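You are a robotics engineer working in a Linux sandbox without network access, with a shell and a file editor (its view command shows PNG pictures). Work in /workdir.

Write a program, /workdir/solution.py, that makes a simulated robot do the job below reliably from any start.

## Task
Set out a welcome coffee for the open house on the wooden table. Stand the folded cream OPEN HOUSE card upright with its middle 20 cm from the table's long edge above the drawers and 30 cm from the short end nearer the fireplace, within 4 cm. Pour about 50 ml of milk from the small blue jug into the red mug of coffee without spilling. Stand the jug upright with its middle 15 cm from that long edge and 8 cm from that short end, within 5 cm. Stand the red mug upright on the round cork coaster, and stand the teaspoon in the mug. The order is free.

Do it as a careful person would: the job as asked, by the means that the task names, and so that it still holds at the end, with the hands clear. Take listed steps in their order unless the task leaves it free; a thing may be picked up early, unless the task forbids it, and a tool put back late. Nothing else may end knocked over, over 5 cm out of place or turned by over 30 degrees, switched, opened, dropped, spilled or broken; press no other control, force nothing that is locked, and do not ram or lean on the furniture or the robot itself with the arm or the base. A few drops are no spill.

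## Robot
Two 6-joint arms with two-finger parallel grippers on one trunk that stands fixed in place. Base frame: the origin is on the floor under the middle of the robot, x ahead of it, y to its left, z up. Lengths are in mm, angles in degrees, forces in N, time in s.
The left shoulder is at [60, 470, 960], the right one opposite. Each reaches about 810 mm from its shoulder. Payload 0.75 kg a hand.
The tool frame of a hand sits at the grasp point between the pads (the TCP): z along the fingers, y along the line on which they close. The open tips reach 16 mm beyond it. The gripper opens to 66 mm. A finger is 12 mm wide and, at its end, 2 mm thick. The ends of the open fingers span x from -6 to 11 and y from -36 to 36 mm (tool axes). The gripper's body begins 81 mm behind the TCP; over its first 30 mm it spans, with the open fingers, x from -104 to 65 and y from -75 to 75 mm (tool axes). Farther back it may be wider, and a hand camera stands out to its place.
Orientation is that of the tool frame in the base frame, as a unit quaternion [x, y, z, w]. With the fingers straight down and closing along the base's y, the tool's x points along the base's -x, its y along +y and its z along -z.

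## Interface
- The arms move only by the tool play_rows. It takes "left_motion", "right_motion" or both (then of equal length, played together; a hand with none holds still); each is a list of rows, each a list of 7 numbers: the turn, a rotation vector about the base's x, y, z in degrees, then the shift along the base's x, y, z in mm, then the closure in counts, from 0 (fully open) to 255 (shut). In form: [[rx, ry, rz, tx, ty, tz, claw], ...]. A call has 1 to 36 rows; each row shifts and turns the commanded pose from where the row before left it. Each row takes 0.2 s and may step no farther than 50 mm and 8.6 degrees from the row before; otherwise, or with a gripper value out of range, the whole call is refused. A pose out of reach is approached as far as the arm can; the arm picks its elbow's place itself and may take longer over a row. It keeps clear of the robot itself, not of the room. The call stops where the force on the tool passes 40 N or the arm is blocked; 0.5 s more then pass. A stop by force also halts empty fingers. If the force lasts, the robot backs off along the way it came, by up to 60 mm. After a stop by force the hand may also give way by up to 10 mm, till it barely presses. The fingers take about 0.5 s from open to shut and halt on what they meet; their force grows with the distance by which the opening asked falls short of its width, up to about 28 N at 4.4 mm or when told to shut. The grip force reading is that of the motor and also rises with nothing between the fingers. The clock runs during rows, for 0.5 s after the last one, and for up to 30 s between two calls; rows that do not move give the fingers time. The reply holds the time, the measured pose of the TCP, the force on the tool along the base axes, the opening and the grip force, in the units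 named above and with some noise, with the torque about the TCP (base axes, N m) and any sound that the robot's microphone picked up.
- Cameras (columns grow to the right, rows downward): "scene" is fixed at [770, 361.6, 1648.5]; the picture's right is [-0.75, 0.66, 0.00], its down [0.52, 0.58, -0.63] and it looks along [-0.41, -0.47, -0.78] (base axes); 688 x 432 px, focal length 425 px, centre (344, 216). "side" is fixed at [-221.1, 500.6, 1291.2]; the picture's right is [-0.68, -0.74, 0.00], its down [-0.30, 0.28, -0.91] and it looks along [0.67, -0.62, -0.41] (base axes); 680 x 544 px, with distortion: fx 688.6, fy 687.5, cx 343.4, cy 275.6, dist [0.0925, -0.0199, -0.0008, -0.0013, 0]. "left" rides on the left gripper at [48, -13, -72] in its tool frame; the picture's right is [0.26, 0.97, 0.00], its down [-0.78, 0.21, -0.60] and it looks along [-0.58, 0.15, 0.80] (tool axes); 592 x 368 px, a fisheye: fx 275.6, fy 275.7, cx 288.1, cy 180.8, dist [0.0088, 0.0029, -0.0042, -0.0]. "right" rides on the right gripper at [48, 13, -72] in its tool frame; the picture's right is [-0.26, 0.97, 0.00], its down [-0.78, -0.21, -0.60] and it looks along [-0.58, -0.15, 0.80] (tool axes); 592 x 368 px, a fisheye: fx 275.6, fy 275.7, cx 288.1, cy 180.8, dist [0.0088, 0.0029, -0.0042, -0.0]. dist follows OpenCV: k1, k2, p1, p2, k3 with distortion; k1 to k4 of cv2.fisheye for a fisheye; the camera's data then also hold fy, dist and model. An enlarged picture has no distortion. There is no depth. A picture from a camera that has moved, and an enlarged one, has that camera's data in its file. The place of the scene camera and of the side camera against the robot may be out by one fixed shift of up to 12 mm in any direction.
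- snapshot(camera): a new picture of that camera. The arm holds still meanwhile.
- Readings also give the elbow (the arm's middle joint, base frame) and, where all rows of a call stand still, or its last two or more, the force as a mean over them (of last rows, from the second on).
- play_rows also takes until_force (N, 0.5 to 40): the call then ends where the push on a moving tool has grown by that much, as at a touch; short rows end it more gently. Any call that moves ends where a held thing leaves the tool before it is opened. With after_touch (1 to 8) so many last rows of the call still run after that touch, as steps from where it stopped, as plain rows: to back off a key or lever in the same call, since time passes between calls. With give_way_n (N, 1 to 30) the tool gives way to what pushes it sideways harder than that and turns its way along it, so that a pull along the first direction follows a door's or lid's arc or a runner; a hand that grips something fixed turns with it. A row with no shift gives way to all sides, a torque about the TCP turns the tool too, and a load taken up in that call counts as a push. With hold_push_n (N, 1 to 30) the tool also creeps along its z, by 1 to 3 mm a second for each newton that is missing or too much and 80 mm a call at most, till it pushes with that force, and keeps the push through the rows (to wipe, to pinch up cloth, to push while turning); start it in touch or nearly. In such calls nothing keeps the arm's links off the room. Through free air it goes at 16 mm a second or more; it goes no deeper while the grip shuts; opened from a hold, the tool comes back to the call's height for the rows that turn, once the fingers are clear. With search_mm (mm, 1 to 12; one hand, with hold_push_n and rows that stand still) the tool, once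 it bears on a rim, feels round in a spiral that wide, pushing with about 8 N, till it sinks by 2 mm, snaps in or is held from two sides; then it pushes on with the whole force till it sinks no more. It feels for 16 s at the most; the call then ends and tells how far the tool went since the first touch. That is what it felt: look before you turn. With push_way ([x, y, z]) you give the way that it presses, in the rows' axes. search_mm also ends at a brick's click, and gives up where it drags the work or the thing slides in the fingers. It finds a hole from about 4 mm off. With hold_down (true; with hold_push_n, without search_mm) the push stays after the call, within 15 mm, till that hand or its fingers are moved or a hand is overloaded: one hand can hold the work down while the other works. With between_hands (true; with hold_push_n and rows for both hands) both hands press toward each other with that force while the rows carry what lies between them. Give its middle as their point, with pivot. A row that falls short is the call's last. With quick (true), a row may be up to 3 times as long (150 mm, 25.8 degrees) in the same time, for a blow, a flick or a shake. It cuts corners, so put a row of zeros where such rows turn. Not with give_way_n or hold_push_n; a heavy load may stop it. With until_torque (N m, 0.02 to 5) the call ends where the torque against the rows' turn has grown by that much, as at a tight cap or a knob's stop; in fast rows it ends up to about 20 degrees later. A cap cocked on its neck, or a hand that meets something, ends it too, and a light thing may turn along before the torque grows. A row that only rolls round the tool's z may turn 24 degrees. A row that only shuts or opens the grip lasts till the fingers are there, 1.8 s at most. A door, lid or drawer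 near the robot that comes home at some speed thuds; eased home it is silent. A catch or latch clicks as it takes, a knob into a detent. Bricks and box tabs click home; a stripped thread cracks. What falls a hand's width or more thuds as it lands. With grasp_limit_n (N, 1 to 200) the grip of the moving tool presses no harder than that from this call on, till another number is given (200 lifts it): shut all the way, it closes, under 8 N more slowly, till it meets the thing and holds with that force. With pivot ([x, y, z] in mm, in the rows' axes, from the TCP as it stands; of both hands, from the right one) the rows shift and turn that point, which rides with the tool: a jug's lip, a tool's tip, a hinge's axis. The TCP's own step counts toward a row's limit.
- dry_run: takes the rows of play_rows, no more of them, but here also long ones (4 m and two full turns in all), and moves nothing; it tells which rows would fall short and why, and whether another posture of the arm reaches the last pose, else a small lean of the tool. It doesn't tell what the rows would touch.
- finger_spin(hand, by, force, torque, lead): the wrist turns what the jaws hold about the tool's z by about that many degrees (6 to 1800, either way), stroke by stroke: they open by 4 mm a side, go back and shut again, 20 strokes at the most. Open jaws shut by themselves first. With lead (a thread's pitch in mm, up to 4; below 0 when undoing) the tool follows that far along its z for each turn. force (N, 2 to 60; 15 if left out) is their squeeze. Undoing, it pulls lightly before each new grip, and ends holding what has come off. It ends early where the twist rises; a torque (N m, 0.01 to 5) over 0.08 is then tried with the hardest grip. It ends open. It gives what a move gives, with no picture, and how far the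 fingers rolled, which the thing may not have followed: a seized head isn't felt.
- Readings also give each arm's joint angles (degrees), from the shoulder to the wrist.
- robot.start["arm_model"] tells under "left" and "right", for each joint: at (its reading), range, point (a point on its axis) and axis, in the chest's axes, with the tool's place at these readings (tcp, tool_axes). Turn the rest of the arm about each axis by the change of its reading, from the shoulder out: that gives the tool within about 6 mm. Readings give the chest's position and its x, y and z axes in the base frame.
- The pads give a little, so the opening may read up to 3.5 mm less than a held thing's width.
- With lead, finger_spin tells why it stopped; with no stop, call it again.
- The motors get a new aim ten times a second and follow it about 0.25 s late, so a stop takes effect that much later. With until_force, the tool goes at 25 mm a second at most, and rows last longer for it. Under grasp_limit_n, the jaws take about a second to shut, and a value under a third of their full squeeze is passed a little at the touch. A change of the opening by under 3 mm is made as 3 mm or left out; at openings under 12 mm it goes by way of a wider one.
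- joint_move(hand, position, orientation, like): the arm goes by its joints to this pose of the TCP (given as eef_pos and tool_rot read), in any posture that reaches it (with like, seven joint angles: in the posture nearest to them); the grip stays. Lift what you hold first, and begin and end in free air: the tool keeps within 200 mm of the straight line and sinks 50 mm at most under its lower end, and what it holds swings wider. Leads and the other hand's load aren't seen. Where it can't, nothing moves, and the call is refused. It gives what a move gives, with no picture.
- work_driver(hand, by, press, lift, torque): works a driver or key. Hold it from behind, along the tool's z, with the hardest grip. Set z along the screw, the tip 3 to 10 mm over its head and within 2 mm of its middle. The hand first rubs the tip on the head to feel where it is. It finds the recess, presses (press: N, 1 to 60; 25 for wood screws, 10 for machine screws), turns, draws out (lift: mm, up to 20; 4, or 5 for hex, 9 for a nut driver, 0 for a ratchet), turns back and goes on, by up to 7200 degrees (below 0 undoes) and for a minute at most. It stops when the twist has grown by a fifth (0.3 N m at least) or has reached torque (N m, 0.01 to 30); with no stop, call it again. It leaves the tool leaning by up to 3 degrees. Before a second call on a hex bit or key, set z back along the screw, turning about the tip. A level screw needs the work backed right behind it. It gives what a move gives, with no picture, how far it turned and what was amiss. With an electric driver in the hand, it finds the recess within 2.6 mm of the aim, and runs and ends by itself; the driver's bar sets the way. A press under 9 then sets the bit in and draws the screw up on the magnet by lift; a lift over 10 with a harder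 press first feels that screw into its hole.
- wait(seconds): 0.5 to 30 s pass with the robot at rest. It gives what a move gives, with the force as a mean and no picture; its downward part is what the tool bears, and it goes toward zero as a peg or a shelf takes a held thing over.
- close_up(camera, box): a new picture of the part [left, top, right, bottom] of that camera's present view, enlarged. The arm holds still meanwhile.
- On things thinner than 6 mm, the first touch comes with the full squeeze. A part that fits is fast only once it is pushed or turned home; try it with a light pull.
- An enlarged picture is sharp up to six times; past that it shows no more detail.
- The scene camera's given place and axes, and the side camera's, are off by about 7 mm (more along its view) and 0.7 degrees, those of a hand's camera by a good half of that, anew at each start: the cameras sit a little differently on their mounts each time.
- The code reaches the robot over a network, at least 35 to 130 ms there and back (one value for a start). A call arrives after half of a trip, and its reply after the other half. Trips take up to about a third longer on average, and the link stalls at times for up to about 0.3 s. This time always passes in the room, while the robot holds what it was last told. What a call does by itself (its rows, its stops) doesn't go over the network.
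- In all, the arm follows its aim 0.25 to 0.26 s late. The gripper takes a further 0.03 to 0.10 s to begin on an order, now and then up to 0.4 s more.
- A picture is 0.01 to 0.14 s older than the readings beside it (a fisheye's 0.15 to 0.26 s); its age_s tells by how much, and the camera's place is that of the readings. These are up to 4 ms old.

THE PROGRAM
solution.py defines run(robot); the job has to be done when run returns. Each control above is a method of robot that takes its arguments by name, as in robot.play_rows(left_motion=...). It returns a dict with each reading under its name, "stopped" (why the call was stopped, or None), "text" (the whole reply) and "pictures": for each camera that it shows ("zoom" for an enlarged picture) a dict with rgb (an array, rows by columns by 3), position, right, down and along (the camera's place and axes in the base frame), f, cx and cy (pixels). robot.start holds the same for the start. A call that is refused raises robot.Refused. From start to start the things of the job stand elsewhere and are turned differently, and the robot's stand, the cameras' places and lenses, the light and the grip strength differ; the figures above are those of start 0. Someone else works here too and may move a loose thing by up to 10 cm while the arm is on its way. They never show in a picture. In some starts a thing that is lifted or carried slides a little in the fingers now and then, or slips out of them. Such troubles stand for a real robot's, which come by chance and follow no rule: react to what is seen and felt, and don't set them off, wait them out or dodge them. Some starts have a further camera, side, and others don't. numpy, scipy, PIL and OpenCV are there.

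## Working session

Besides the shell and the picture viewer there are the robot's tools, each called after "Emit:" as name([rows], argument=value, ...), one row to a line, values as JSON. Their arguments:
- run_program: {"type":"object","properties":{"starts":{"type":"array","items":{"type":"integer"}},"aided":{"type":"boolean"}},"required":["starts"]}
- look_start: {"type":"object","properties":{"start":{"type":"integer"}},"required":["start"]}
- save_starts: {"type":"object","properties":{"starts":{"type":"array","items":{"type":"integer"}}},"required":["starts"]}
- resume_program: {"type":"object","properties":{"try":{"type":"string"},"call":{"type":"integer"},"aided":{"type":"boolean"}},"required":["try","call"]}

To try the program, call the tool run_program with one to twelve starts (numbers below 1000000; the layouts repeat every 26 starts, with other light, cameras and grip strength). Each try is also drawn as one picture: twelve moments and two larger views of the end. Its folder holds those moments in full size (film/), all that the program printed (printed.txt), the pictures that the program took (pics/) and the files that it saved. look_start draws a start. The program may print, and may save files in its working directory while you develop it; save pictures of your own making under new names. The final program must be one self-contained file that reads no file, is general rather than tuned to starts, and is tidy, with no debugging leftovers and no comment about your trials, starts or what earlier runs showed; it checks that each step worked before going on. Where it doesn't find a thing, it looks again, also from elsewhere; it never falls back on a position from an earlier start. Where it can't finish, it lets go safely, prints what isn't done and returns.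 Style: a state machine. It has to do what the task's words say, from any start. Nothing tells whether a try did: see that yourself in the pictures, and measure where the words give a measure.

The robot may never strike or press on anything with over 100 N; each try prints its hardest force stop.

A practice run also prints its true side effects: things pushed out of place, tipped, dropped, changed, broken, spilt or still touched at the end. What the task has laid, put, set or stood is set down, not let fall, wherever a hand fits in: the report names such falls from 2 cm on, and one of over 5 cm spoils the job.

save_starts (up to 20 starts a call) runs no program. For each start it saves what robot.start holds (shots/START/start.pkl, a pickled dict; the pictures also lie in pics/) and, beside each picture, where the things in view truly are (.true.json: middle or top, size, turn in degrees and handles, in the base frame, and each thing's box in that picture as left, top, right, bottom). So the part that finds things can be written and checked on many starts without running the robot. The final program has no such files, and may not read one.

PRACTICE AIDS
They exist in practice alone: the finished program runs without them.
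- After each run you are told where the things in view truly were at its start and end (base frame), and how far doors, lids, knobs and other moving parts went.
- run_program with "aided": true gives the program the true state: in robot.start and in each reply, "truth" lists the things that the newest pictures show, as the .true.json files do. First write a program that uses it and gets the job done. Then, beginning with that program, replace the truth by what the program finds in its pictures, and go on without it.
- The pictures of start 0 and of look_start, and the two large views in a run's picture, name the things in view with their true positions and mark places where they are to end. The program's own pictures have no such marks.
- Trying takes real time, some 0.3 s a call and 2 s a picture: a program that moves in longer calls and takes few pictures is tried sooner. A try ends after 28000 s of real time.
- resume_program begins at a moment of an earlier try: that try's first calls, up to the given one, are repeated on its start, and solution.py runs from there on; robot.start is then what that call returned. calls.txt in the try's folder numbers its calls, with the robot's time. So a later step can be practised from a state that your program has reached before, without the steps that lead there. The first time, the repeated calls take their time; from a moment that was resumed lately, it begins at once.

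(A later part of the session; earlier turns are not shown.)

```bash
cd /workdir && cat src/50_room.py
```

```text
# ----------------------------------------------------------------------------
# The room: where things are, kept up to date from all cameras.
# ----------------------------------------------------------------------------

# Standard deviations of corrections: three turns, then three shifts.
ON_TABLE = [0.05, 0.05, 10, 6, 6, 0.1]
LEANING = [1.5, 1.5, 10, 6, 6, 1]
IN_HAND = [3, 3, 3, 3, 3, 3]
HAND_SLACK = np.array([0.3, 0.3, 0.3, 1.2, 1.2, 1.2])


def verdict(shares):
    """Whether a thing's outline met its edges in the pictures; None if it was hardly in view."""
    met, seen = np.moveaxis(shares, -1, 0)
    overall, clear_view = met.sum(0) > 0.5 * seen.sum(0) - 0.12, (met > np.maximum(0.6, 0.75 * seen)).any(0)
    return bool((overall | clear_view).all()) if seen.sum(0).max() > 0.25 else None


class Room:
    """The things, the table's corner and the true places of cameras and hands."""

    def __init__(self, link):
        self.link, self.arms, self.belief = link, link.arms, Belief()
        self.table, self.slab = Placed(np.eye(4)), Thing(Slab(), np.eye(4))
        self.things, self.missing, self.sighted = {}, set(SHAPES), set()
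        self.corner = self.free_area = self.spoon_turn = None
        self.cameras = {arm.name: arm.camera for arm in self.arms}
        self.lenses = link.robot.start["pictures"]
        self.fixed = [name for name in ("scene", "side") if name in self.lenses]
        for name in self.fixed:
            self.cameras[name] = Placed(camera_pose(self.lenses[name]))
            self.belief.admit(self.cameras[name], [0.6, 0.6, 0.6, 8, 8, 9])
        for arm in self.arms:
            self.belief.admit(arm.joints, [0.8, 1, 1, 2.5, 2.5, 2.5])
            self.belief.admit(arm.camera, [0.3, 0.3, 0.3, 3.5, 3.5, 3.5])

    @property
    def middle(self):
        """A point amid the things, or in front of the robot while none is known."""
        return np.median([t.at for t in self.things.values()] or [[450, 0, TABLE_Z]], axis=0)

    def riding_on(self, carrier):
        return [t for t in self.things.values() if t.rides_on(carrier)]

    def spot(self, inward, along):
        """The point of the table that is so far from its long edge and from its short end."""
        return apply(self.corner, [inward, -along, 0])

    def measures(self, points):
        return apply(inv(self.corner), points)[..., :2] * [1, -1]

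    def beyond_free_area(self, points):
        """How far points lie toward the table's clutter, or too near its edge."""
        measures = self.measures(points)
        return np.maximum(measures - self.free_area - 30, 3 * (30 - measures)).max(-1).clip(0)

    def layout(self):
        return {name: (t.parent, t.local) for name, t in self.things.items()}

    def changed_since(self, layout, by):
        """Whether a part of any thing has moved by so much against what carries it."""
        for name, thing in self.things.items():
            parent, before = layout.get(name, (None, None))
            if parent is not thing.parent:
                return True
            moves = apply(thing.local, thing.shape.cloud) - apply(before, thing.shape.cloud)
            if thing.shape is not DIPPED_SPOON and np.linalg.norm(moves, axis=1).max() > by:
                return True
        return False

    def resting_poses(self, name, T):
        """How a thing may rest under a pose, from low to high: at the coaster's rim it is in doubt."""
        if name == "coaster" or "coaster" not in self.things:
            return [standing(T[:2, 3], yaw_of(T), TABLE_Z)]
        poses = [resting(SHAPES[name], T, self.things["coaster"].at, Disc.radius + more) for more in (-8, 0, 8)]
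        return poses[:1] + [b for a, b in zip(poses, poses[1:]) if not np.allclose(a, b, atol=0.01)]

    def stand(self, name, T):
        """Believe a thing to rest under a pose."""
        rest = self.resting_poses(name, T)[0]
        thing = self.things.setdefault(name, Thing(SHAPES[name], rest))
        thing.shape = SHAPES[name]
        thing.place(rest, self.table)

    @contextlib.contextmanager
    def supposing(self, name, T):
        """Take a standing thing to be elsewhere for a while."""
        thing = self.things[name]
        real = thing.local
        thing.place(T, self.table)
        yield
        thing.put(real, self.table)

    def dip(self, turn, slope=31):
        """Believe the spoon to lean in the mug."""
        spoon = self.things["spoon"]
        self.belief.dismiss(spoon)
        spoon.shape, self.spoon_turn = DIPPED_SPOON, turn
        spoon.put(spoon_in_mug(turn, slope), self.things["mug"])

    def forget(self, name):
        self.missing.discard(name)
        if name in self.things:
            self.belief.dismiss(self.things.pop(name))

    def picture(self, name, focus=None):
        """A picture of a camera, enlarged on the points of focus; None if they are out of its view."""
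        if focus is None:
            return self.masked(name, self.link.call("snapshot", camera=name)["pictures"][name])
        lens = Picture(self.lenses[name], self.cameras[name])
        size = np.array(lens.free.shape[::-1])
        pixels = lens.project(focus)
        middle, half = (pixels.max(0) + pixels.min(0)) / 2, np.maximum(np.ptp(pixels, axis=0) / 2 + 6, size / 14)
        box = np.clip([middle - half, middle + half], 0, size).astype(int)
        if (box[1] - box[0]).min() < 24:
            return None
        return self.masked(name, self.link.call("close_up", camera=name, box=box.ravel().tolist())["pictures"]["zoom"])

    def masked(self, name, data):
        picture = Picture(data, self.cameras[name])
        for arm in self.arms:
            bodies = arm.kinematics.bodies(arm.hand.T, arm.q, arm.opening)
            picture.hide(bodies[:2] if arm.name == name else bodies)
        return picture

    def close_ups(self, things, margin):
        corners = box_points(*[(-margin, margin)] * 2, (0, 1), 999)
        focus = np.vstack([t.cloud[::3, None] + corners for t in things]).reshape(-1, 3)
        return [p for p in (self.picture(name, focus) for name in self.fixed) if p]

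    def calibrate_mount(self, arm, pictures):
        """Find where the hand's camera sits from where it sees the finger tips; False if it does not see them."""
        tips = Thing(FingerTips(arm.opening), np.eye(4), arm.hand)
        for picture in pictures:
            picture.free[3:-3, 3:-3] = 1
            picture.refresh()
        shifts = np.vstack([square_grid(11, 1.0) + depth * UP for depth in range(-12, 13, 2)])
        tried = np.hstack([0 * shifts, shifts @ arm.camera.T[:3, :3].T])
        scores = sum(agreement(p, tips, tried, slack=1.0) for p in pictures)
        arm.camera.value = arm.camera.value - np.r_[0, 0, 0, shifts[scores.argmax()]]
        cov, shares = adjust(self.belief, pictures, [tips], (2.5, 2, 1.5, 1, 1))
        if shares[0][..., 0].max(0).min() < 0.5:
            self.belief.assume(self.belief.mean)
            return False
        self.belief.cov, self.belief.mean = cov, self.belief.values
        return True

    def keep(self, picture):
        """Tie a picture of a hand's camera to the table for later use."""
        picture.camera = Placed(inv(self.table.T) @ picture.T, self.table)
        return picture

    def register(self, picture):
        """Fit the place of a kept picture to the things as they are now believed to stand."""
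        belief = Belief()
        belief.admit(picture.camera, [0.5, 0.5, 0.5, 5, 5, 5])
        known = [t for name, t in self.things.items() if name not in self.missing]
        adjust(belief, [picture], known, blockers=self.blockers())

    def search_table(self, pictures, names):
        """Give each of these things its likeliest place anywhere on the table in front of the robot."""
        for name in sorted(names):
            _, T = search(pictures, SHAPES[name], np.array([450, 0, TABLE_Z]), 500, tries=6)
            if T is not None:
                self.stand(name, T)
                self.missing.add(name)

    def fix_corner(self, pictures, goals):
        """Find the table's corner, and take the strip that the things and their goals span as free of clutter."""
        places = np.array([t.at for t in self.things.values()])
        score, corner = find_corner(pictures, places, self.blockers())
        if score < 0.5:
            return False
        self.corner = corner
        self.belief.dismiss(self.table)
        self.free_area = np.maximum(np.max(goals, axis=0), [0, self.measures(places)[:, 1].max()])
        return True

    def blockers(self):
        return [t for t in self.things.values() if t.shape.height > 30] + [self.slab]

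    def fit(self, pictures):
        """Fit everything to the pictures; returns the covariance and a verdict by thing."""
        things = {name: t for name, t in self.things.items() if t.shape is not DIPPED_SPOON}
        for thing in things.values():
            thing.put(thing.local, thing.parent)
            at_rest = LEANING if lean(thing.T) > 1 else ON_TABLE
            self.belief.admit(thing, at_rest if thing.parent is self.table else IN_HAND)
        cov, shares = adjust(self.belief, pictures, list(things.values()), blockers=self.blockers())
        return cov, dict(zip(things, map(verdict, shares)))

    def observe(self, arms, doubt=0.0):
        """Bring the belief up to date with pictures of these arms' cameras and the fixed ones."""
        for arm in arms:
            arm.relax()
            arm.hand.put(np.eye(4), arm.joints)
            self.belief.admit(arm.hand, HAND_SLACK * (1 if arm.load is None else 2))
        if self.corner is None:
            self.belief.admit(self.table, [1e-3, 1e-3, 3, 40, 40, 1e-3])
        near = [self.picture(arm.name) for arm in arms]
        if not self.things:
            return near
        pictures = near + self.close_ups(self.things.values(), 25)
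        self.align_cameras(pictures, doubt)
        before = self.layout()
        cov, verdicts = self.fit(pictures)
        doubted = [name for name in verdicts if verdicts[name] is False]
        if any([self.seek(name, pictures) for name in doubted]):
            pictures = near + self.close_ups(self.things.values(), 25)
            cov, verdicts = self.fit(pictures)
        self.belief.cov, self.belief.mean = cov, self.belief.values
        self.sighted = {name for name in verdicts if verdicts[name]}
        self.missing -= self.sighted
        for name in set(doubted) - self.sighted:
            parent, local = before[name]
            self.things[name].put(local, parent)
            if parent is self.table:
                self.missing.add(name)
        if self.spoon_turn is not None and "spoon" in self.missing and "mug" in self.sighted:
            self.seek_spoon_in_mug(pictures)
        return pictures

    def align_cameras(self, pictures, doubt):
        """Bring the cameras that are known too roughly for a fit near to their places."""
        things = [t for t in self.things.values() if t.parent is self.table]
        at_things = np.hstack([np.radians(np.cross(np.eye(3), self.middle).T), np.eye(3)])
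        for picture in pictures:
            L = self.belief.lever(picture.camera)
            cov = L @ self.belief.cov @ L.T
            if np.trace(at_things @ cov @ at_things.T) > 7 ** 2:
                align(self.belief, picture, things, cov + np.diag([0] * 3 + [doubt ** 2] * 3))

    def seek(self, name, pictures):
        """Search for a thing that isn't seen where it was believed to be; True if there is a likelier place."""
        thing = self.things[name]
        if thing.parent is self.table:
            pictures = pictures + self.close_ups([thing], 130)
            level = standing(thing.at, thing.yaw, TABLE_Z)
            found = [search(pictures, thing.shape, level[:3, 3], 200), sweep(pictures, thing.shape, level, 12)]
            rests = self.resting_poses(name, max(found, key=first)[1])
            score, T = max((sweep(pictures, thing.shape, rest, 12) for rest in rests), key=first)
        else:
            score, T = swing(pictures, thing)
        half_hidden = thing.parent is self.table and any(arm.load for arm in self.arms)
        if score < sum(agreement(p, thing, np.zeros((1, 6)))[0] for p in pictures) + (0.2 if half_hidden else 0.03):
            return False
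        thing.place(T, thing.parent)
        return True

    def seek_spoon_in_mug(self, pictures):
        """See whether the spoon has stayed in the mug in which it was let go, and which way it leans."""
        swings, slopes = np.array(list(itertools.product(range(-60, 61, 3), range(22, 35, 3)))).T
        poses = self.things["mug"].T @ list(map(spoon_in_mug, self.spoon_turn + swings, slopes))
        scores = sum(handle_shows(p, poses) for p in pictures) - np.abs(swings) / 300 - np.abs(slopes - 31) / 60
        if scores.max() > 0.25:
            self.dip(self.spoon_turn + swings[scores.argmax()], slopes[scores.argmax()])
            self.missing.discard("spoon")

    def level(self, arm, low, high):
        """The level of the drink between two bounds, as an arm's camera and the fixed ones see it; else None."""
        mug = self.things["mug"]
        focus = mug.at + box_points((-50, 50), (-50, 50), (60, 110), 999)
        pictures = [self.picture(name, focus) for name in (arm.name, *self.fixed)]
        scores = sum(waterline(p, mug, [self.things["jug"]]) for p in pictures if p) * (LEVELS > low) * (LEVELS < high)
        if scores.max() < 0.2:
            return None
        weights = np.maximum(scores - 0.6 * scores.max(), 0) * (np.abs(LEVELS - LEVELS[scores.argmax()]) < 2)
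        return weights @ LEVELS / weights.sum()
```

```bash
cd /workdir && cat src/90_job.py
```

```text
# ----------------------------------------------------------------------------
# The job: a state machine. Each state is a method that returns the next one.
# ----------------------------------------------------------------------------

# Goals: how far from the long edge and the short end; how far off a thing may be put, and be found afterwards.
Goal = collections.namedtuple("Goal", "measures leeway tolerance")
GOALS = {"card": Goal((200, 300), 22, 32), "jug": Goal((150, 80), 26, 38)}
# The point of a thing that counts as its middle; that of the jug lies a little toward its handle.
MIDDLES = {"card": (0, 0, 0), "jug": (9, 0, 0)}

MILK_ML = 50.0
ML_PER_MM = math.pi * MUG_BORE ** 2 / 1000
ML_PER_DEGREE = 4.0
FIRST_TILT, LAST_TILT = 40.0, 100.0

# The things in their best order, with what has to be found for each.
NEEDS = {"spoon": {"spoon", "mug"}, "card": {"card"}, "mug": {"mug", "coaster"}, "jug": {"jug", "mug"}}
MOST_TRIES = 7
# A plan that costs less than this is taken without looking for another.
EASY = 1.6


class Errand:
    """One thing being moved. `aim` makes its aim from where things are now."""

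    def __init__(self, name, thing, aim, arm, grip, move, way):
        self.name, self.thing, self.aim, self.arm, self.grip = name, thing, aim, arm, grip
        self.move, self.way = move, way
        self.replans = self.setbacks = 0

    @property
    def hold(self):
        """The hand's pose in the frame of the held thing."""
        return inv(self.thing.local)


class Milk:
    """How far the pouring has got. `gauged` is the steepest tilt that the known level accounts for."""

    def __init__(self):
        self.first_level = self.level = self.mug_at = self.side = self.hold = None
        self.tilt = self.steepest = self.gauged = 0.0
        self.lookouts = []

    @property
    def poured(self):
        return 0.0 if self.level is None else (self.level - self.first_level) * ML_PER_MM

    @property
    def enough(self):
        return self.poured > MILK_ML - 6


class Job:
    def __init__(self, robot):
        self.link = Link(robot)
        self.room = Room(self.link)
        self.errand, self.milk = None, Milk()
        self.tries, self.looks = collections.Counter(), collections.Counter()
        self.rest_postures, self.views, self.misses = {}, [], collections.defaultdict(list)
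        self.checked = False

    def run(self):
        state = self.survey
        while state:
            try:
                state = state()
            except Trouble as trouble:
                print(f"{state.__name__}: {trouble}")
                state = self.recover

    # What is done, and what is aimed at.

    def done(self, name):
        things = self.room.things
        if not NEEDS[name] <= things.keys() - self.room.missing or self.room.corner is None:
            return False
        thing = things[name]
        if name == "spoon":
            return thing.parent is things["mug"]
        if name == "mug":
            return length((thing.at - things["coaster"].at)[:2]) < 12
        off = length(self.room.measures(apply(thing.T, MIDDLES[name])) - GOALS[name].measures)
        return off < GOALS[name].tolerance and lean(thing.T) < 2 and (name == "card" or self.milk.enough)

    def grips(self, name):
        """The grips on a thing; they cost more for each miss with a like one."""
        kinds = {"spoon": spoon_grips, "card": card_grips, "jug": jug_grips,
                 "mug": functools.partial(mug_grips, self.milk.level or 0)}

        def misses(grip):
            return sum(miss.opening == grip.opening and tips_apart(miss.T, grip.T) < 12 for miss in self.misses[name])

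        return [grip._replace(cost=grip.cost + 0.7 * misses(grip)) for grip in kinds[name]()]

    def aim(self, name):
        if name == "spoon":
            return dipping(self.room)
        if name == "mug":
            return self.coaster_aim()
        if name == "card" or self.milk.enough or self.milk.steepest >= LAST_TILT:
            return self.goal_aim(name)
        mug = self.room.things["mug"]
        costs = self.side_costs(mug.T) / 4
        if self.errand and self.milk.side is not None:
            costs = costs + np.abs(wrap(SIDES - self.milk.side)) / 60
        return pouring(mug.at, costs, then=self.goal_aim("jug"))

    def goal_aim(self, name):
        goal, poses, costs = GOALS[name], [], []
        offsets = np.vstack([np.zeros(3), circle(goal.leeway / 2, 0, 4), circle(goal.leeway, 0, 8)])
        for offset, yaw in itertools.product(offsets, range(0, 360, 15)):
            poses.append(standing(self.room.spot(*goal.measures) + offset - rot_z(yaw) @ MIDDLES[name], yaw, TABLE_Z))
            costs.append(0.6 * (length(offset) / goal.leeway) ** 2)
        return setting(self.room, name, poses, costs)

    def side_costs(self, mug):
        """What it costs to pour from each side of a mug in this pose."""
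        leaning = bearing(self.room.things["spoon"].local[:3, 0]) if self.done("spoon") else 0
        beyond = self.room.beyond_free_area(np.array([tilted_jug(mug[:3, 3], side, 0)[:3, 3] for side in SIDES]))
        return beside_cost(SIDES - yaw_of(mug)) + beside_cost(SIDES - yaw_of(mug) - leaning) + beyond / 20

    def coaster_aim(self):
        """The mug goes on the coaster turned so that the jug can get at it and past it."""
        room, yaws = self.room, np.arange(0, 360, 15)
        coaster, jug = room.things["coaster"], room.things.get("jug")
        poses = [standing(coaster.at, yaw, TABLE_Z + Disc.height) for yaw in yaws]
        costs = beside_cost(yaws - bearing(room.spot(*GOALS["jug"].measures) - coaster.at)) / 8
        if jug and not self.milk.enough:
            pour = pouring(poses[0][:3, 3], 0 * SIDES, then=None)
            for k, T in enumerate(poses):
                pour.costs = self.side_costs(T)
                costs[k] += 3 * min(prospects(room, jug.T[None], jug_grips(), pour)[0], 3)
        return setting(room, "mug", poses, costs - costs.min(), support=coaster)

    def aside_aim(self, name, onward=False, clear_of=None):
        """Some free spot near by: one from which the thing can go on to its goal, or one away from another thing."""
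        room = self.room
        spots = [room.spot(u, v) for u, v in itertools.product(*(np.arange(55, end + 1, 35) for end in room.free_area))]
        poses = np.array([standing(spot, yaw, TABLE_Z) for spot in spots for yaw in range(0, 360, 30)])
        costs = np.linalg.norm(poses[:, :2, 3] - room.things[name].at[:2], axis=1) / 400
        if name == "spoon":
            costs = costs + room.beyond_free_area(np.array([apply(T, Spoon.end) for T in poses])) / 15
        if onward:
            costs = costs + prospects(room, poses, self.grips(name), self.aim(name))
        if clear_of is not None:
            costs = costs + 3 * shortfall(np.linalg.norm(poses[:, :2, 3] - clear_of[:2], axis=1), 110, 220)
        return setting(room, name, poses, costs)

    def plan(self, name, aim, **options):
        """The cheapest errand that takes a thing to an aim: (cost, errand)."""
        thing, aim = self.room.things[name], functools.partial(aim, name, **options)
        cost, choice = plan_pick(self.room, thing, self.grips(name), aim())
        return cost, choice and Errand(name, thing, aim, *choice)

    def after(self, errand):
        """Suppose an errand to be done."""
        aim = errand.aim()
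        return self.room.supposing(errand.name, aim.then.moves[0, -1] if aim.then else aim.moves[errand.move, -1])

    def plan_to_goal(self, name):
        """Take a thing to its goal, or to a stop from which that is easier: (cost of all stages, first errand)."""
        direct = self.plan(name, self.aim)
        if direct[0] < (np.inf if name == "spoon" else EASY):
            return direct
        cost, errand = self.plan(name, self.aside_aim, onward=True)
        if cost < direct[0]:
            with self.after(errand):
                cost += 0.3 + self.tries[name] + self.plan(name, self.aim)[0]
        return min(direct, (cost, errand), key=first)

    def next_errand(self, waiting):
        """Go on with the first waiting thing that can be moved. If that is hard, see whether it gets easier with
        another thing at its goal or set aside."""
        for name in waiting:
            best, at = self.plan_to_goal(name), self.room.things[name].at
            others = [other for other in ("mug", "jug", "card") if other != name and self.may_try(other)]
            helps = [(0.2, other, self.aim, {}) for other in others if other in waiting]
            away = {"onward": True, "clear_of": at}
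            helps += [(1.0 + self.tries[other], other, self.aside_aim, away) for other in others]
            for extra, other, aim, options in helps:
                if best[0] > EASY + extra:
                    cost, errand = self.plan(other, aim, **options)
                    if errand:
                        with self.after(errand):
                            cost = extra + max(0, cost - EASY) + self.plan_to_goal(name)[0]
                        best = min(best, (cost, errand), key=first)
            if best[0] < np.inf:
                return best[1]
        return None

    def may_try(self, name):
        return NEEDS[name] <= self.room.things.keys() and self.tries[name] < MOST_TRIES

    # Steps that several states share.

    def rest_arms(self):
        """Take the arms out of the way, the one that worked first."""
        for arm in sorted(self.link.arms, key=lambda arm: arm.hand.at[2]):
            if arm not in self.rest_postures:
                self.rest_postures[arm] = rest_posture(self.room, arm)
            if np.abs(arm.q - self.rest_postures[arm]).max() > 8:
                travel(self.room, arm, self.rest_postures[arm])

    def holds(self):
        return self.errand.arm.opening > EMPTY_OPENING

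    def watch(self):
        """Look at the held thing and all else, with the other hand too if it is posted by the mug."""
        arm = self.errand.arm
        self.room.observe([arm, arm.other] if self.milk.side is not None else [arm])
        if not self.holds():
            raise Trouble(f"the {self.errand.name} is no longer held")

    def has_slid(self):
        """Whether the held thing has slid so far in the fingers that it is worth taking hold of it anew."""
        errand = self.errand
        return errand.name != "spoon" and self.tries[errand.name] < 5 and tips_apart(errand.hold, errand.grip.held) > 9

    def has_room_below(self):
        room, errand = self.room, self.errand
        rest = room.resting_poses(errand.name, errand.thing.T)[-1]
        aim = setting(room, errand.name, [rest], [0], support=room.things.get("coaster"))
        cost, _ = aim.plan(room, errand.arm, errand.thing, errand.grip._replace(held=errand.hold), errand.thing.T)
        return cost < np.inf and room.beyond_free_area(rest[:3, 3]) < 20

    def touch_down(self, end):
        """Press the held thing gently toward a pose until it is seen to be there."""
        errand = self.errand
        for press in (2, 4, 6):
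            errand.arm.go([shifted(end, -press * UP) @ errand.hold], 15, learn=False)
            self.watch()
            if errand.thing.at[2] < end[2, 3] + 3:
                break

    def read_level(self):
        """Measure the level in the mug; False if it is not to be seen."""
        milk = self.milk
        rise = 6 + 2 * (milk.steepest - milk.gauged) * ML_PER_DEGREE / ML_PER_MM
        bounds = (35, 80) if milk.level is None else (milk.level - 1.5, milk.level + rise)
        level = self.room.level(self.errand.arm.other, *bounds)
        if level is not None:
            milk.first_level, milk.level, milk.gauged = milk.first_level or level, level, milk.steepest
        return level is not None

    # The states.

    def survey(self):
        """Find the things, and learn where the hands and cameras truly are by looking at them from several sides."""
        room, bulky = self.room, SHAPES.keys() - {"spoon"}
        room.search_table([room.masked("scene", room.lenses["scene"])], bulky)
        self.rest_arms()
        room.observe([])
        if room.missing & bulky:
            room.search_table([room.picture("scene")], room.missing & bulky)
            room.observe([])
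        self.rest_postures.clear()
        for arm in self.link.arms:
            views, pictures = unlike_views(arm, room.middle + 20 * UP, 4), []
            for q in views[::-1]:
                travel(room, arm, q)
                pictures.append(room.picture(arm.name))
                if len(pictures) >= 3 and room.calibrate_mount(arm, pictures):
                    break
            for q in views:
                travel(room, arm, q)
                self.views.append(room.keep(room.observe([arm], doubt=10)[0]))
            self.rest_arms()
        for picture in self.views:
            room.register(picture)
        room.search_table(self.views + [room.picture(name) for name in room.fixed], SHAPES)
        return self.inspect

    def inspect(self):
        """With the hands out of the way, see where everything is."""
        self.errand = self.milk.side = None
        self.rest_arms()
        self.room.observe([])
        return self.search if self.room.missing else self.choose

    def search(self):
        """Look for a missing thing from another side."""
        room = self.room
        name = min(room.missing)
        self.looks[name] += 1
        if self.looks[name] > 6:
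            print(f"the {name} is not to be found")
            room.forget(name)
        else:
            where = room.things[name].at if name in room.things and self.looks[name] < 4 else room.middle
            self.look_from_elsewhere(where, self.looks[name])
            if name in room.missing:
                room.search_table([self.views[-1], room.picture("scene")], room.missing)
                self.look_from_elsewhere(where, self.looks[name])
        for found in self.looks.keys() & room.sighted:
            del self.looks[found]
        return self.search if room.missing else self.choose

    def look_from_elsewhere(self, where, turn):
        """Observe a place through the camera of the nearer arm, from one of several viewpoints."""
        arm = min(self.link.arms, key=lambda arm: length(arm.kinematics.shoulder - where))
        if np.abs(arm.other.q - self.rest_postures[arm.other]).max() > 8:
            self.rest_arms()
        views = unlike_views(arm, where + 20 * UP, 4)
        if views:
            travel(self.room, arm, views[turn % len(views)])
        self.views.append(self.room.keep(self.room.observe([arm])[0]))

    def find_table(self):
        """Find the corner of the table from which the goals are measured."""
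        room = self.room
        self.tries["table"] += 1
        if not room.things or self.tries["table"] > 3:
            print("the table's corner is not to be found")
            return self.finish
        pictures = self.views + [room.picture(name) for name in room.fixed]
        if not room.fix_corner(pictures, [goal.measures for goal in GOALS.values()]):
            for turn in range(3):
                self.look_from_elsewhere(room.middle + 90 * heading(120 * turn + 40 * self.tries["table"]), turn)
        return self.choose

    def choose(self):
        """Decide what to move next, and with which arm and grip."""
        room = self.room
        self.rest_arms()
        if room.corner is None:
            return self.find_table
        waiting = [name for name in NEEDS if self.may_try(name) and not self.done(name)]
        if not waiting:
            return self.finish if self.checked else self.check
        self.errand, self.checked = self.next_errand(waiting), False
        if self.errand is None:
            print("no way is found to move the", " or the ".join(waiting))
            return self.finish
        self.tries[self.errand.name] += 1
        return self.post_lookout if self.errand.aim().then else self.approach

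    def check(self):
        """Before ending, look from near by at the standing things that the fixed cameras have not confirmed."""
        self.checked = True
        self.room.missing |= self.room.things.keys() - self.room.sighted - {"coaster", "spoon"}
        return self.search if self.room.missing else self.choose

    def post_lookout(self):
        """Put the free hand where its camera sees into the mug all through the pouring, and read the level."""
        room, errand, milk = self.room, self.errand, self.milk
        arm, held, aim = errand.arm, errand.grip.held, errand.aim()
        tilts, milk.side = aim.moves[errand.move], SIDES[errand.move]
        _, (_, onward) = aim.then.plan(room, arm, errand.thing, errand.grip, tilts[0])
        hands = np.array([backed(errand.thing.T @ held, HOVER)] + [T @ held for T in (*errand.way, *tilts, *onward)])
        screens = [cloud for T in tilts[4:6] for cloud in pouring_screens(arm, T, held, room.things["mug"])]
        busy = swept(arm, [arm.q, *arm.solve(hands)])
        travel(room, arm.other, lookout(room, arm.other, busy, screens, milk.lookouts))
        milk.lookouts.append(bearing(arm.other.camera.at - room.things["mug"].at))
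        room.observe([arm.other])
        if not self.read_level():
            raise Trouble("the level in the mug is not to be seen")
        return self.approach

    def approach(self):
        """Bring the open fingers round the thing, looking again at each stage."""
        room, errand = self.room, self.errand
        arm, thing, grip = errand.arm, errand.thing, errand.grip
        layout, sighted = room.layout(), False
        watched = set(SHAPES) if self.tries[errand.name] < 4 else {errand.name}
        above = 4 * UP * (errand.name == "spoon")
        arm.set_fingers(grip.opening)
        travel(room, arm, arm.solve(backed(thing.T @ grip.T, HOVER)))
        for distance, speed in ((25, 60), (0, 30), (0, 15)):
            room.observe([arm])
            sighted |= errand.name in room.sighted
            if room.missing & watched or room.changed_since(layout, 14):
                print("things are not where they were")
                return self.withdraw
            aim = shifted(backed(thing.T @ grip.T, distance), above)
            if length((aim - arm.hand.T)[:3, 3]) > 1.5:
                arm.go([aim], speed, within=1.2)
        if not sighted:
            raise Trouble(f"the {errand.name} is not seen between the fingers")
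        return self.grasp

    def grasp(self):
        errand = self.errand
        arm, thing, grip = errand.arm, errand.thing, errand.grip
        if errand.name == "spoon":
            press = min(1.5 + self.tries["spoon"], 5)
            arm.go([shifted(thing.T @ grip.T, -press * UP)], 15, learn=False)
        arm.set_fingers(0, grip.force)
        if not grip.widths[0] <= arm.opening <= grip.widths[1]:
            self.misses[errand.name].append(grip)
            arm.set_fingers(grip.opening, grip.force)
            raise Trouble(f"the fingers missed the {errand.name}")
        thing.place(thing.T @ grip.T @ inv(grip.held), arm.hand)
        arm.load = thing
        if errand.name == "spoon":
            thing.shape = HELD_SPOON
        return self.lift

    def lift(self):
        arm = self.errand.arm
        arm.go([shifted(arm.hand.T, LIFT * UP)], 25, within=2)
        self.watch()
        return self.carry

    def carry(self):
        """Take the held thing to where its move begins; plan anew if it slips or something is moved meanwhile."""
        room, errand = self.room, self.errand
        if self.has_slid() and self.has_room_below():
            return self.put_down
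        arm, thing, aim = errand.arm, errand.thing, errand.aim()
        errand.replans += 1
        _, choice = aim.plan(room, arm, thing, errand.grip._replace(held=errand.hold), thing.T)
        if choice is None or errand.replans > 8:
            raise Trouble(f"there is no way on for the {errand.name}")
        errand.move, way = choice
        layout = room.layout()
        for leg in (way[:2], way[2:]) if aim.level else [None]:
            if leg:
                arm.go([T @ errand.hold for T in leg], 60, within=2)
            else:
                rise = TABLE_Z + 70 - thing.cloud[:, 2].min()
                if rise > 0 and arm.leeway(shifted(arm.hand.T, rise * UP)) > 0:
                    arm.go([shifted(arm.hand.T, rise * UP)], 80)
                travel(room, arm, arm.solve(aim.moves[errand.move, 0] @ errand.hold))
            self.watch()
            if room.changed_since(layout, 9) or self.has_slid() and self.has_room_below():
                return self.carry
        if aim.then:
            self.milk.mug_at, self.milk.side, self.milk.hold = room.things["mug"].at, SIDES[errand.move], errand.hold
            return self.pour
        return self.lower

    def pour(self):
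        """Tilt the jug one step further, as far as the level in the mug allows, and let the milk run."""
        errand, milk = self.errand, self.milk
        if milk.tilt:
            tilt = milk.steepest + np.clip(0.85 * (MILK_ML - milk.poured) / ML_PER_DEGREE, 1, 5)
        else:
            tilt = max(FIRST_TILT, milk.steepest - 5)
        tilts = [t for t in TILTS if milk.tilt <= t < tilt] + [tilt]
        milk.tilt, milk.steepest = tilt, max(milk.steepest, tilt)
        errand.arm.go([tilted_jug(milk.mug_at, milk.side, t) @ errand.hold for t in tilts], 25, within=2)
        self.link.call("wait", seconds=2)
        self.watch()
        milk.steepest = max(milk.steepest, lean(errand.thing.T) - 1)
        if milk.steepest > milk.gauged:
            errand.replans = 0
            if not self.read_level():
                return self.straighten
        mug_moved = length(self.room.things["mug"].at - milk.mug_at) > 7
        finished = milk.poured > MILK_ML - 2.5 or milk.steepest >= LAST_TILT
        return self.straighten if finished or mug_moved or self.has_slid() else self.pour

    def straighten(self):
        """Tilt the jug back, and see how much is in the mug."""
        errand, milk = self.errand, self.milk
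        poses = [tilted_jug(milk.mug_at, milk.side, t) for t in TILTS[::-1] if t < milk.tilt]
        way = [T @ errand.hold for T in poses]
        if errand.arm.straight([errand.arm.hand.T, *way], leeway=0) is None:
            way = [T @ milk.hold for T in poses]
        errand.arm.go(way, 35, within=2)
        milk.tilt = 0.0
        self.watch()
        if not self.read_level() and not milk.enough:
            raise Trouble("the level in the mug is not to be seen")
        return self.carry

    def lower(self):
        """Lower the held thing until it rests."""
        errand = self.errand
        *above, end = errand.aim().moves[errand.move]
        errand.arm.go([above[0] @ errand.hold], 30, within=1.5)
        errand.arm.go([T @ errand.hold for T in (*above[1:], shifted(end, 6 * UP))], 45, within=1.5)
        self.touch_down(end)
        return self.release

    def put_down(self):
        """Set a thing that hangs badly in the fingers down where it is."""
        print(f"the {self.errand.name} has slid in the fingers")
        self.touch_down(self.room.resting_poses(self.errand.name, self.errand.thing.T)[-1])
        return self.release

    def release(self):
        """Open the fingers, and expect the thing right under where it was held."""
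        room, errand = self.room, self.errand
        errand.arm.set_fingers(errand.grip.opening, errand.grip.force)
        errand.arm.load, self.milk.tilt = None, 0.0
        if self.is_spoon_over_mug():
            room.dip(bearing((inv(room.things["mug"].T) @ errand.thing.T)[:3, 0]))
        else:
            room.stand(errand.name, errand.thing.T)
        room.missing.add(errand.name)
        return self.withdraw

    def is_spoon_over_mug(self):
        if self.errand.name != "spoon":
            return False
        return length((apply(self.errand.thing.T, Spoon.tip) - self.room.things["mug"].at)[:2]) < MUG_BORE + 3

    def withdraw(self):
        """Draw the hand back along its fingers, and look at what it leaves."""
        arm = self.errand.arm
        for distance in (HOVER, HOVER / 2):
            if arm.straight([arm.hand.T, backed(arm.hand.T, distance)], leeway=-3) is not None:
                arm.go([backed(arm.hand.T, distance)], 40)
                break
        self.room.observe([arm])
        return self.inspect

    def recover(self):
        """After trouble, try once more; then get the hand empty by the safest means that is left."""
        errand = self.errand
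        if errand is None:
            self.tries["looking"] += 1
            return self.inspect if self.tries["looking"] < 4 else self.report
        errand.setbacks, errand.replans = errand.setbacks + 1, 0
        if errand.arm.load is None:
            return self.withdraw if errand.setbacks < 3 else self.inspect
        if errand.setbacks > 9:
            return self.report
        if not self.holds() or errand.setbacks > 7 or self.is_spoon_over_mug() and errand.thing.at[2] < TABLE_Z + 50:
            return self.release
        self.watch()
        if errand.setbacks > 1:
            errand.aim = functools.partial(self.aside_aim, errand.name)
        if errand.setbacks > 5:
            return self.sink
        return self.straighten if self.milk.tilt else self.carry

    def sink(self):
        """The last resort with a held thing: straight down with it."""
        arm = self.errand.arm
        arm.go([shifted(arm.hand.T, (TABLE_Z - 1 - self.errand.thing.cloud[:, 2].min()) * UP)], 20, learn=False)
        return self.release

    def finish(self):
        self.errand = None
        self.rest_arms()
        return self.report

    def report(self):
        """Say what isn't done."""
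        wants = {"card": "the card does not stand at its place", "mug": "the mug does not stand on the coaster",
                 "spoon": "the spoon does not stand in the mug", "jug": "the jug has not poured and gone to its place"}
        undone = [want for name, want in wants.items() if not self.done(name)]
        outcome = "Not done: " + "; ".join(undone) if undone else "The coffee is set out"
        print(f"{outcome} ({self.milk.poured:.0f} ml of milk poured)")


def run(robot):
    Job(robot).run()
```

```bash
cd /workdir && cat src/40_arm.py src/45_motion.py
```

```text
# ----------------------------------------------------------------------------
# The arm: kinematics and body.
# ----------------------------------------------------------------------------

FULL_OPENING, EMPTY_OPENING = 66.0, 1.0
FLANGE = np.array([[0, 0, 1], [0, 1, 0], [-1, 0, 0.0]])


def box_points(x, y, z, spacing=16.0):
    ticks = [np.linspace(a, b, int((b - a) / spacing) + 2) for a, b in (x, y, z)]
    grid = np.stack(np.meshgrid(*ticks, indexing="ij"), -1)
    on_face = np.ones(grid.shape[:3], bool)
    on_face[1:-1, 1:-1, 1:-1] = False
    return grid[on_face]


# A finger, from its tip back: z, least and greatest x, least and greatest distance from its pad.
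FINGER = np.array([(16, -1.7, 8.1, -0.3, 1.4), (-14, -11.9, 14.5, 2.4, 13), (-42, -22, 22, 3, 35),
                   (-58, -20, 24, 3, 42), (-81, -16, 20, 3, 42)])
PALM = [box_points((-28, 32), (-75, 75), (-111, -81)), box_points((36, 65), (-25, 25), (-92, -66)),
        box_points((-104, -30), (-25, 25), (-140, -85)), box_points((-35, 30), (-30, 30), (-235, -111), 25)]
PALM_POINTS = np.vstack(PALM)


def finger_corners(side, opening, sections=FINGER):
    return np.array([[[x0, y0, z], [x1, y0, z], [x1, y1, z], [x0, y1, z]]
                     for z, x0, x1, y0, y1 in sections]) * [1, side, 1] + [0, side * opening / 2, 0]


@functools.cache
def finger_points(opening):
    rails = [finger_corners(side, opening)[:, k] for side in (1, -1) for k in range(4)]
    return np.vstack([polyline(rail, 7.0) for rail in rails])


class FingerTips:
    """The ends of the two fingers, as the hand's own camera sees them."""

    def __init__(self, opening):
        self.parts = [Wedge(finger_corners(side, opening, FINGER[:2]).reshape(-1, 3)) for side in (1, -1)]

    def bulk(self, p):
        return np.full(p.shape[:-1], 99.0)


class Wedge:
    """A convex body between four front and four back corners; its back has no outline."""

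    kind = "dark"

    def __init__(self, corners):
        self.corners = corners

    def outline(self, eye):
        view = self.corners - eye
        flat = view @ tool_axes(view.mean(0), np.array([1.0, 0, 0]))
        hull = cv2.convexHull((flat[:, :2] / flat[:, 2:]).astype(np.float32), returnPoints=False).ravel()
        points, normals = [], []
        for a, b in zip(hull, np.roll(hull, -1)):
            if min(a, b) < 4:
                line = polyline(self.corners[[a, b]], 1.0)
                line = (line[1:] + line[:-1]) / 2
                n = unit(np.cross(view[a], view[b]))
                points.append(line)
                normals.append(np.tile(-np.sign(n @ view.mean(0)) * n, (len(line), 1)))
        return np.vstack(points), np.vstack(normals)


class Kinematics:
    """A six-joint arm with a spherical wrist, measured from the robot's own model of itself."""

    JOINTS = [0, 1, 3, 4, 5, 6]

    def __init__(self, model, chest):
        at, axis, point = (np.array(model[k])[self.JOINTS] for k in ("at", "axis", "point"))
        self.low, self.high = np.array(model["range"])[self.JOINTS].T
        self.shoulder = np.round(chest) + point[1]
        self.upper, self.fore = length(point[2] - point[1]), length(point[4] - point[2])
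        self.hand = length(model["tcp"] - point[4])
        self.crook = math.degrees(math.acos((point[2] - point[1])[2] / self.upper)) - at[1]
        if (point[2] - point[1])[:2] @ (point[4] - point[1])[:2] < 0:
            self.crook = -self.crook - 2 * at[1]
        mirror = np.sign(axis[0, 2])
        self.signs = np.array([mirror, 1, 1, mirror, 1, mirror])

    def chain(self, q):
        """The tool's pose, and a point on and the axis of each joint."""
        a = q * self.signs
        waist = rot_z(a[0])
        elbow = self.shoulder + waist @ rot_y(a[1] + self.crook)[:, 2] * self.upper
        fore = waist @ rot_y(a[1] + a[2] - 90)
        wrist = elbow + fore[:, 0] * self.fore
        bent = fore @ rot_x(a[3]) @ rot_y(a[4])
        tool = pose(bent @ rot_x(a[5]) @ FLANGE, wrist + bent[:, 0] * self.hand)
        points = np.array([self.shoulder, self.shoulder, elbow, wrist, wrist, wrist])
        axes = np.array([UP, waist[:, 1], waist[:, 1], fore[:, 0], bent[:, 1], bent[:, 0]]) * self.signs[:, None]
        return tool, points, axes

    def tool(self, q):
        return self.chain(q)[0]

    def jacobian(self, q, point):
        """The twist about a point of the hand for one degree of each joint."""
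        _, points, axes = self.chain(q)
        return np.vstack([axes.T, np.radians(np.cross(axes, point - points)).T])

    def solve(self, T):
        """The joint angles for tool poses, with the elbow up and the wrist bent down; NaN where there are none."""
        R = T[..., :3, :3] @ FLANGE.T
        x, y, z = np.moveaxis(T[..., :3, 3] - self.hand * R[..., 0] - self.shoulder, -1, 0)
        cosine = (x * x + y * y + z * z - self.upper ** 2 - self.fore ** 2) / (2 * self.upper * self.fore)
        bend = np.arccos(np.where(np.abs(cosine) < 0.999, cosine, np.nan))
        raised = np.arctan2(np.hypot(x, y), z) - np.arctan2(self.fore * np.sin(bend), self.upper + self.fore * cosine)
        waist = np.arctan2(y, x)
        cw, sw, cp, sp = (f(a)[..., None] for a in (waist, raised + bend - np.pi / 2) for f in (np.cos, np.sin))
        outward, across = cw * R[..., 0, :] + sw * R[..., 1, :], cw * R[..., 1, :] - sw * R[..., 0, :]
        along, above = cp * outward - sp * R[..., 2, :], sp * outward + cp * R[..., 2, :]
        wrist = [np.arctan2(across[..., 0], -above[..., 0]), np.arccos(np.clip(along[..., 0], -1, 1)),
                 np.arctan2(along[..., 1], along[..., 2])]
        angles = np.degrees(np.stack([waist, raised, bend, *wrist], -1))
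        return (angles + [0, -self.crook, self.crook, 0, 0, 0]) * self.signs

    def leeway(self, q):
        """How many degrees the joints are from their limits and a straight wrist. A stretched elbow counts too,
        as its friction then reads like a blow."""
        low = np.maximum(self.low, [-np.inf, -np.inf, -np.inf, -np.inf, 8, -np.inf])
        elbow = np.interp(q[..., 2] - self.crook, (0, 10, 39, 180), (-10, 0, 3, 144))
        return np.nan_to_num(np.minimum(np.minimum(q - low, self.high - q).min(-1), elbow), nan=-99)

    def skeleton(self, q):
        """Points spread over the hand and along the arm's links."""
        tool, points, _ = self.chain(q)
        hand = np.vstack([PALM_POINTS[::5], finger_points(40)[::8]])
        return np.vstack([apply(tool, hand), polyline(points[1:4], 30)])

    def bodies(self, T, q, opening):
        """The arm as convex clouds of points: the fingers first."""
        points = self.chain(q)[1]
        parts = [finger_corners(side, opening).reshape(-1, 3) for side in (1, -1)] + PALM
        cube = box_points(*[(-30, 30)] * 3, 99)
        links = [np.vstack([points[a] + cube, points[b] + cube]) for a, b in ((2, 3), (1, 2))]
        return [apply(T, part) for part in parts] + links


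# ----------------------------------------------------------------------------
# Motion.
# ----------------------------------------------------------------------------

class Trouble(Exception):
    """A step did not work out."""


# How far the command runs ahead of each joint while it turns in its positive and its negative direction.
LEAD = np.array([[0.15, -0.35, 0.1, 0.2, 0.2, 0.2], [-0.15, -2.6, -0.75, -0.2, -0.4, -0.2]])


class Arm:
    """One arm, moved along paths of true joint angles in spite of its soft joints."""

    def __init__(self, link, name):
        start = link.robot.start
        self.link, self.name, self.other = link, name, None
        self.kinematics = Kinematics(start["arm_model"][name], start["chest position"])
        self.joints = Joints(self.kinematics)
        self.take_in(start)
        self.hand = Placed(np.eye(4), self.joints)
        self.camera = Placed(inv(self.hand.T) @ camera_pose(start["pictures"][name]), self.hand)
        self.reset()
        self.claw, self.load = 255 * (1 - self.opening / FULL_OPENING), None

    def reset(self):
        """Forget the command and what has been learnt about its lead."""
        self.command, self.lead = None, LEAD.copy()

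    def take_in(self, reply):
        self.joints.read = np.array(reply[self.name + "_joint angles"], float)[Kinematics.JOINTS]
        self.opening = reply[self.name + "_width"]

    @property
    def q(self):
        return self.joints.read + self.joints.value

    def tool(self, q):
        return self.kinematics.tool(q) @ self.hand.local

    def solve(self, T):
        return self.kinematics.solve(T @ inv(self.hand.local))

    def leeway(self, T):
        return self.kinematics.leeway(self.solve(T))

    def straight(self, poses, leeway, spacing=12.0):
        """The joint path along straight lines through tool poses; None if the arm cannot follow it."""
        steps = [poses[0]]
        for A, B in zip(poses, poses[1:]):
            twist = twist_between(A, B)
            count = math.ceil(max(length(twist[3:]), 3 * length(twist[:3]), 1) / spacing)
            steps += [twisted(A, twist * k / count) for k in range(1, count + 1)]
        path = self.solve(np.array(steps))
        if self.kinematics.leeway(path[1:]).min() > leeway and np.abs(np.diff(path, axis=0)).max() < 2.5 * spacing:
            return path
        return None

    def anchor(self):
        """Rows count from the commanded pose. Where that isn't known, command the one that holds the arm still."""
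        if self.command is None:
            self.command = self.joints.read + self.lead.mean(0)
            T = self.kinematics.tool(self.command)
            with contextlib.suppress(Trouble):
                self.link.call("joint_move", hand=self.name, position=T[:3, 3].tolist(),
                               orientation=Rotation.from_matrix(T[:3, :3]).as_quat().tolist(),
                               like=np.insert(self.command, 2, 0).tolist())
        return self.command

    def play(self, commands, still=0, **options):
        """Send joint commands, one a row."""
        rows, before = [], self.kinematics.tool(self.anchor())
        for command in commands:
            now = self.kinematics.tool(command)
            twist = twist_between(before, now)
            count = math.ceil(max(length(twist[:3]) / 8.4, length(twist[3:]) / 48, 1e-3))
            rows += [[*map(float, twist / count), round(self.claw)]] * count
            before, self.command = now, command
        rows += [[0.0] * 6 + [round(self.claw)]] * still
        for k in range(0, len(rows), 36):
            reply = self.link.call("play_rows", **{self.name + "_motion": rows[k:k + 36]}, **options)
            if reply["stopped"] or "out of reach" in reply["text"]:
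                self.command = None
                raise Trouble(f"the {self.name} arm was stopped: {reply['stopped'] or 'out of reach'}")

    def follow(self, path, speed, learn=True):
        """Go along a joint path at this speed (mm/s), with a gentle start and end."""
        path = np.vstack([self.q, path]) - self.joints.value
        tools = [self.kinematics.tool(q) for q in path]
        steps = [twist_between(A, B) for A, B in zip(tools, tools[1:])]
        run = np.r_[0, np.cumsum([max(length(s[3:]), 4.5 * length(s[:3]), 1e-3) for s in steps])]
        count = math.ceil(run[-1] / (0.2 * speed)) + 2
        pace = np.minimum(np.minimum(np.arange(count), np.arange(count)[::-1]) + 1, 3)
        marks = np.cumsum(pace) / pace.sum() * run[-1]
        here, ahead, commands = path[0], self.anchor() - path[0], []
        for q in np.stack([np.interp(marks, run, c) for c in path.T], -1):
            ahead = np.clip(ahead + 12 * (q - here), self.lead[1], self.lead[0])
            commands.append(q + ahead)
            here = q
        self.play(commands, still=1)
        if (np.abs(self.command - self.joints.read - LEAD.mean(0)) > (LEAD[0] - LEAD[1]) / 2 + 2.6).any():
            self.reset()
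        elif learn and speed <= 80:
            self.learn(ahead == self.lead)

    def learn(self, pulling):
        """Take the present lead of the joints that were last pulled one way as their lead for that way."""
        self.lead = np.where(pulling, self.command - self.joints.read, self.lead)
        least = 0.4 * (LEAD[0] - LEAD[1])
        self.lead[0] = np.where(pulling[1], np.maximum(self.lead[0], self.lead[1] + least), self.lead[0])
        self.lead[1] = np.minimum(self.lead[1], self.lead[0] - least)
        self.lead = np.clip(self.lead, LEAD - 2, LEAD + 2)

    def settle(self, q, within):
        """Correct the joints one by one until the tool is this near (mm) to where they put it."""
        self.link.call("wait", seconds=0.5)
        for attempt in range(8):
            off = q - self.q
            effect = self.kinematics.jacobian(q, self.hand.at) * [[2], [2], [2], [1], [1], [1]]
            wrong = np.linalg.norm(effect, axis=0) * np.abs(off) > 0.45 * within
            error = length(effect @ off)
            if error < within or not wrong.any():
                return
            if attempt == 4 and error > 2.5 * within:
                self.reset()
            command, pulling = self.anchor(), np.array([wrong & (off > 0), wrong & (off < 0)])
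            aim = np.where(wrong, q - self.joints.value + (pulling * self.lead).sum(0), command)
            self.play([(command + aim) / 2, aim], still=1)
            self.learn(pulling)
        if error > 10:
            raise Trouble(f"the {self.name} arm does not get to its aim")

    def relax(self):
        """Stand still with the command drawn back from the joints' lead, so that the arm does not creep."""
        limit = (LEAD[0] - LEAD[1]) / 4
        command = self.anchor()
        self.play([command + np.clip(self.joints.read + self.lead.mean(0) - command, -limit, limit)], still=1)

    def go(self, poses, speed, within=None, learn=True):
        """Move the tool along straight lines through poses."""
        path = self.straight([self.hand.T, *poses], leeway=-6)
        if path is None:
            raise Trouble(f"the {self.name} arm cannot reach along its way")
        self.follow(path[1:], speed, learn)
        if within:
            self.settle(path[-1], within)

    def set_fingers(self, opening, force=200):
        self.claw = 255 * (1 - opening / FULL_OPENING)
        self.play([], still=3, grasp_limit_n=force)


class Link:
    """The connection to the robot; every reply brings the readings of both arms up to date."""

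    def __init__(self, robot):
        self.robot = robot
        self.arms = [Arm(self, name) for name in ("left", "right")]
        self.arms[0].other, self.arms[1].other = self.arms[::-1]

    def call(self, control, **arguments):
        try:
            reply = getattr(self.robot, control)(**arguments)
        except self.robot.Refused as refusal:
            raise Trouble(f"{control} was refused: {refusal}") from refusal
        for arm in self.arms:
            if arm.name + "_width" in reply:
                arm.take_in(reply)
        return reply
```

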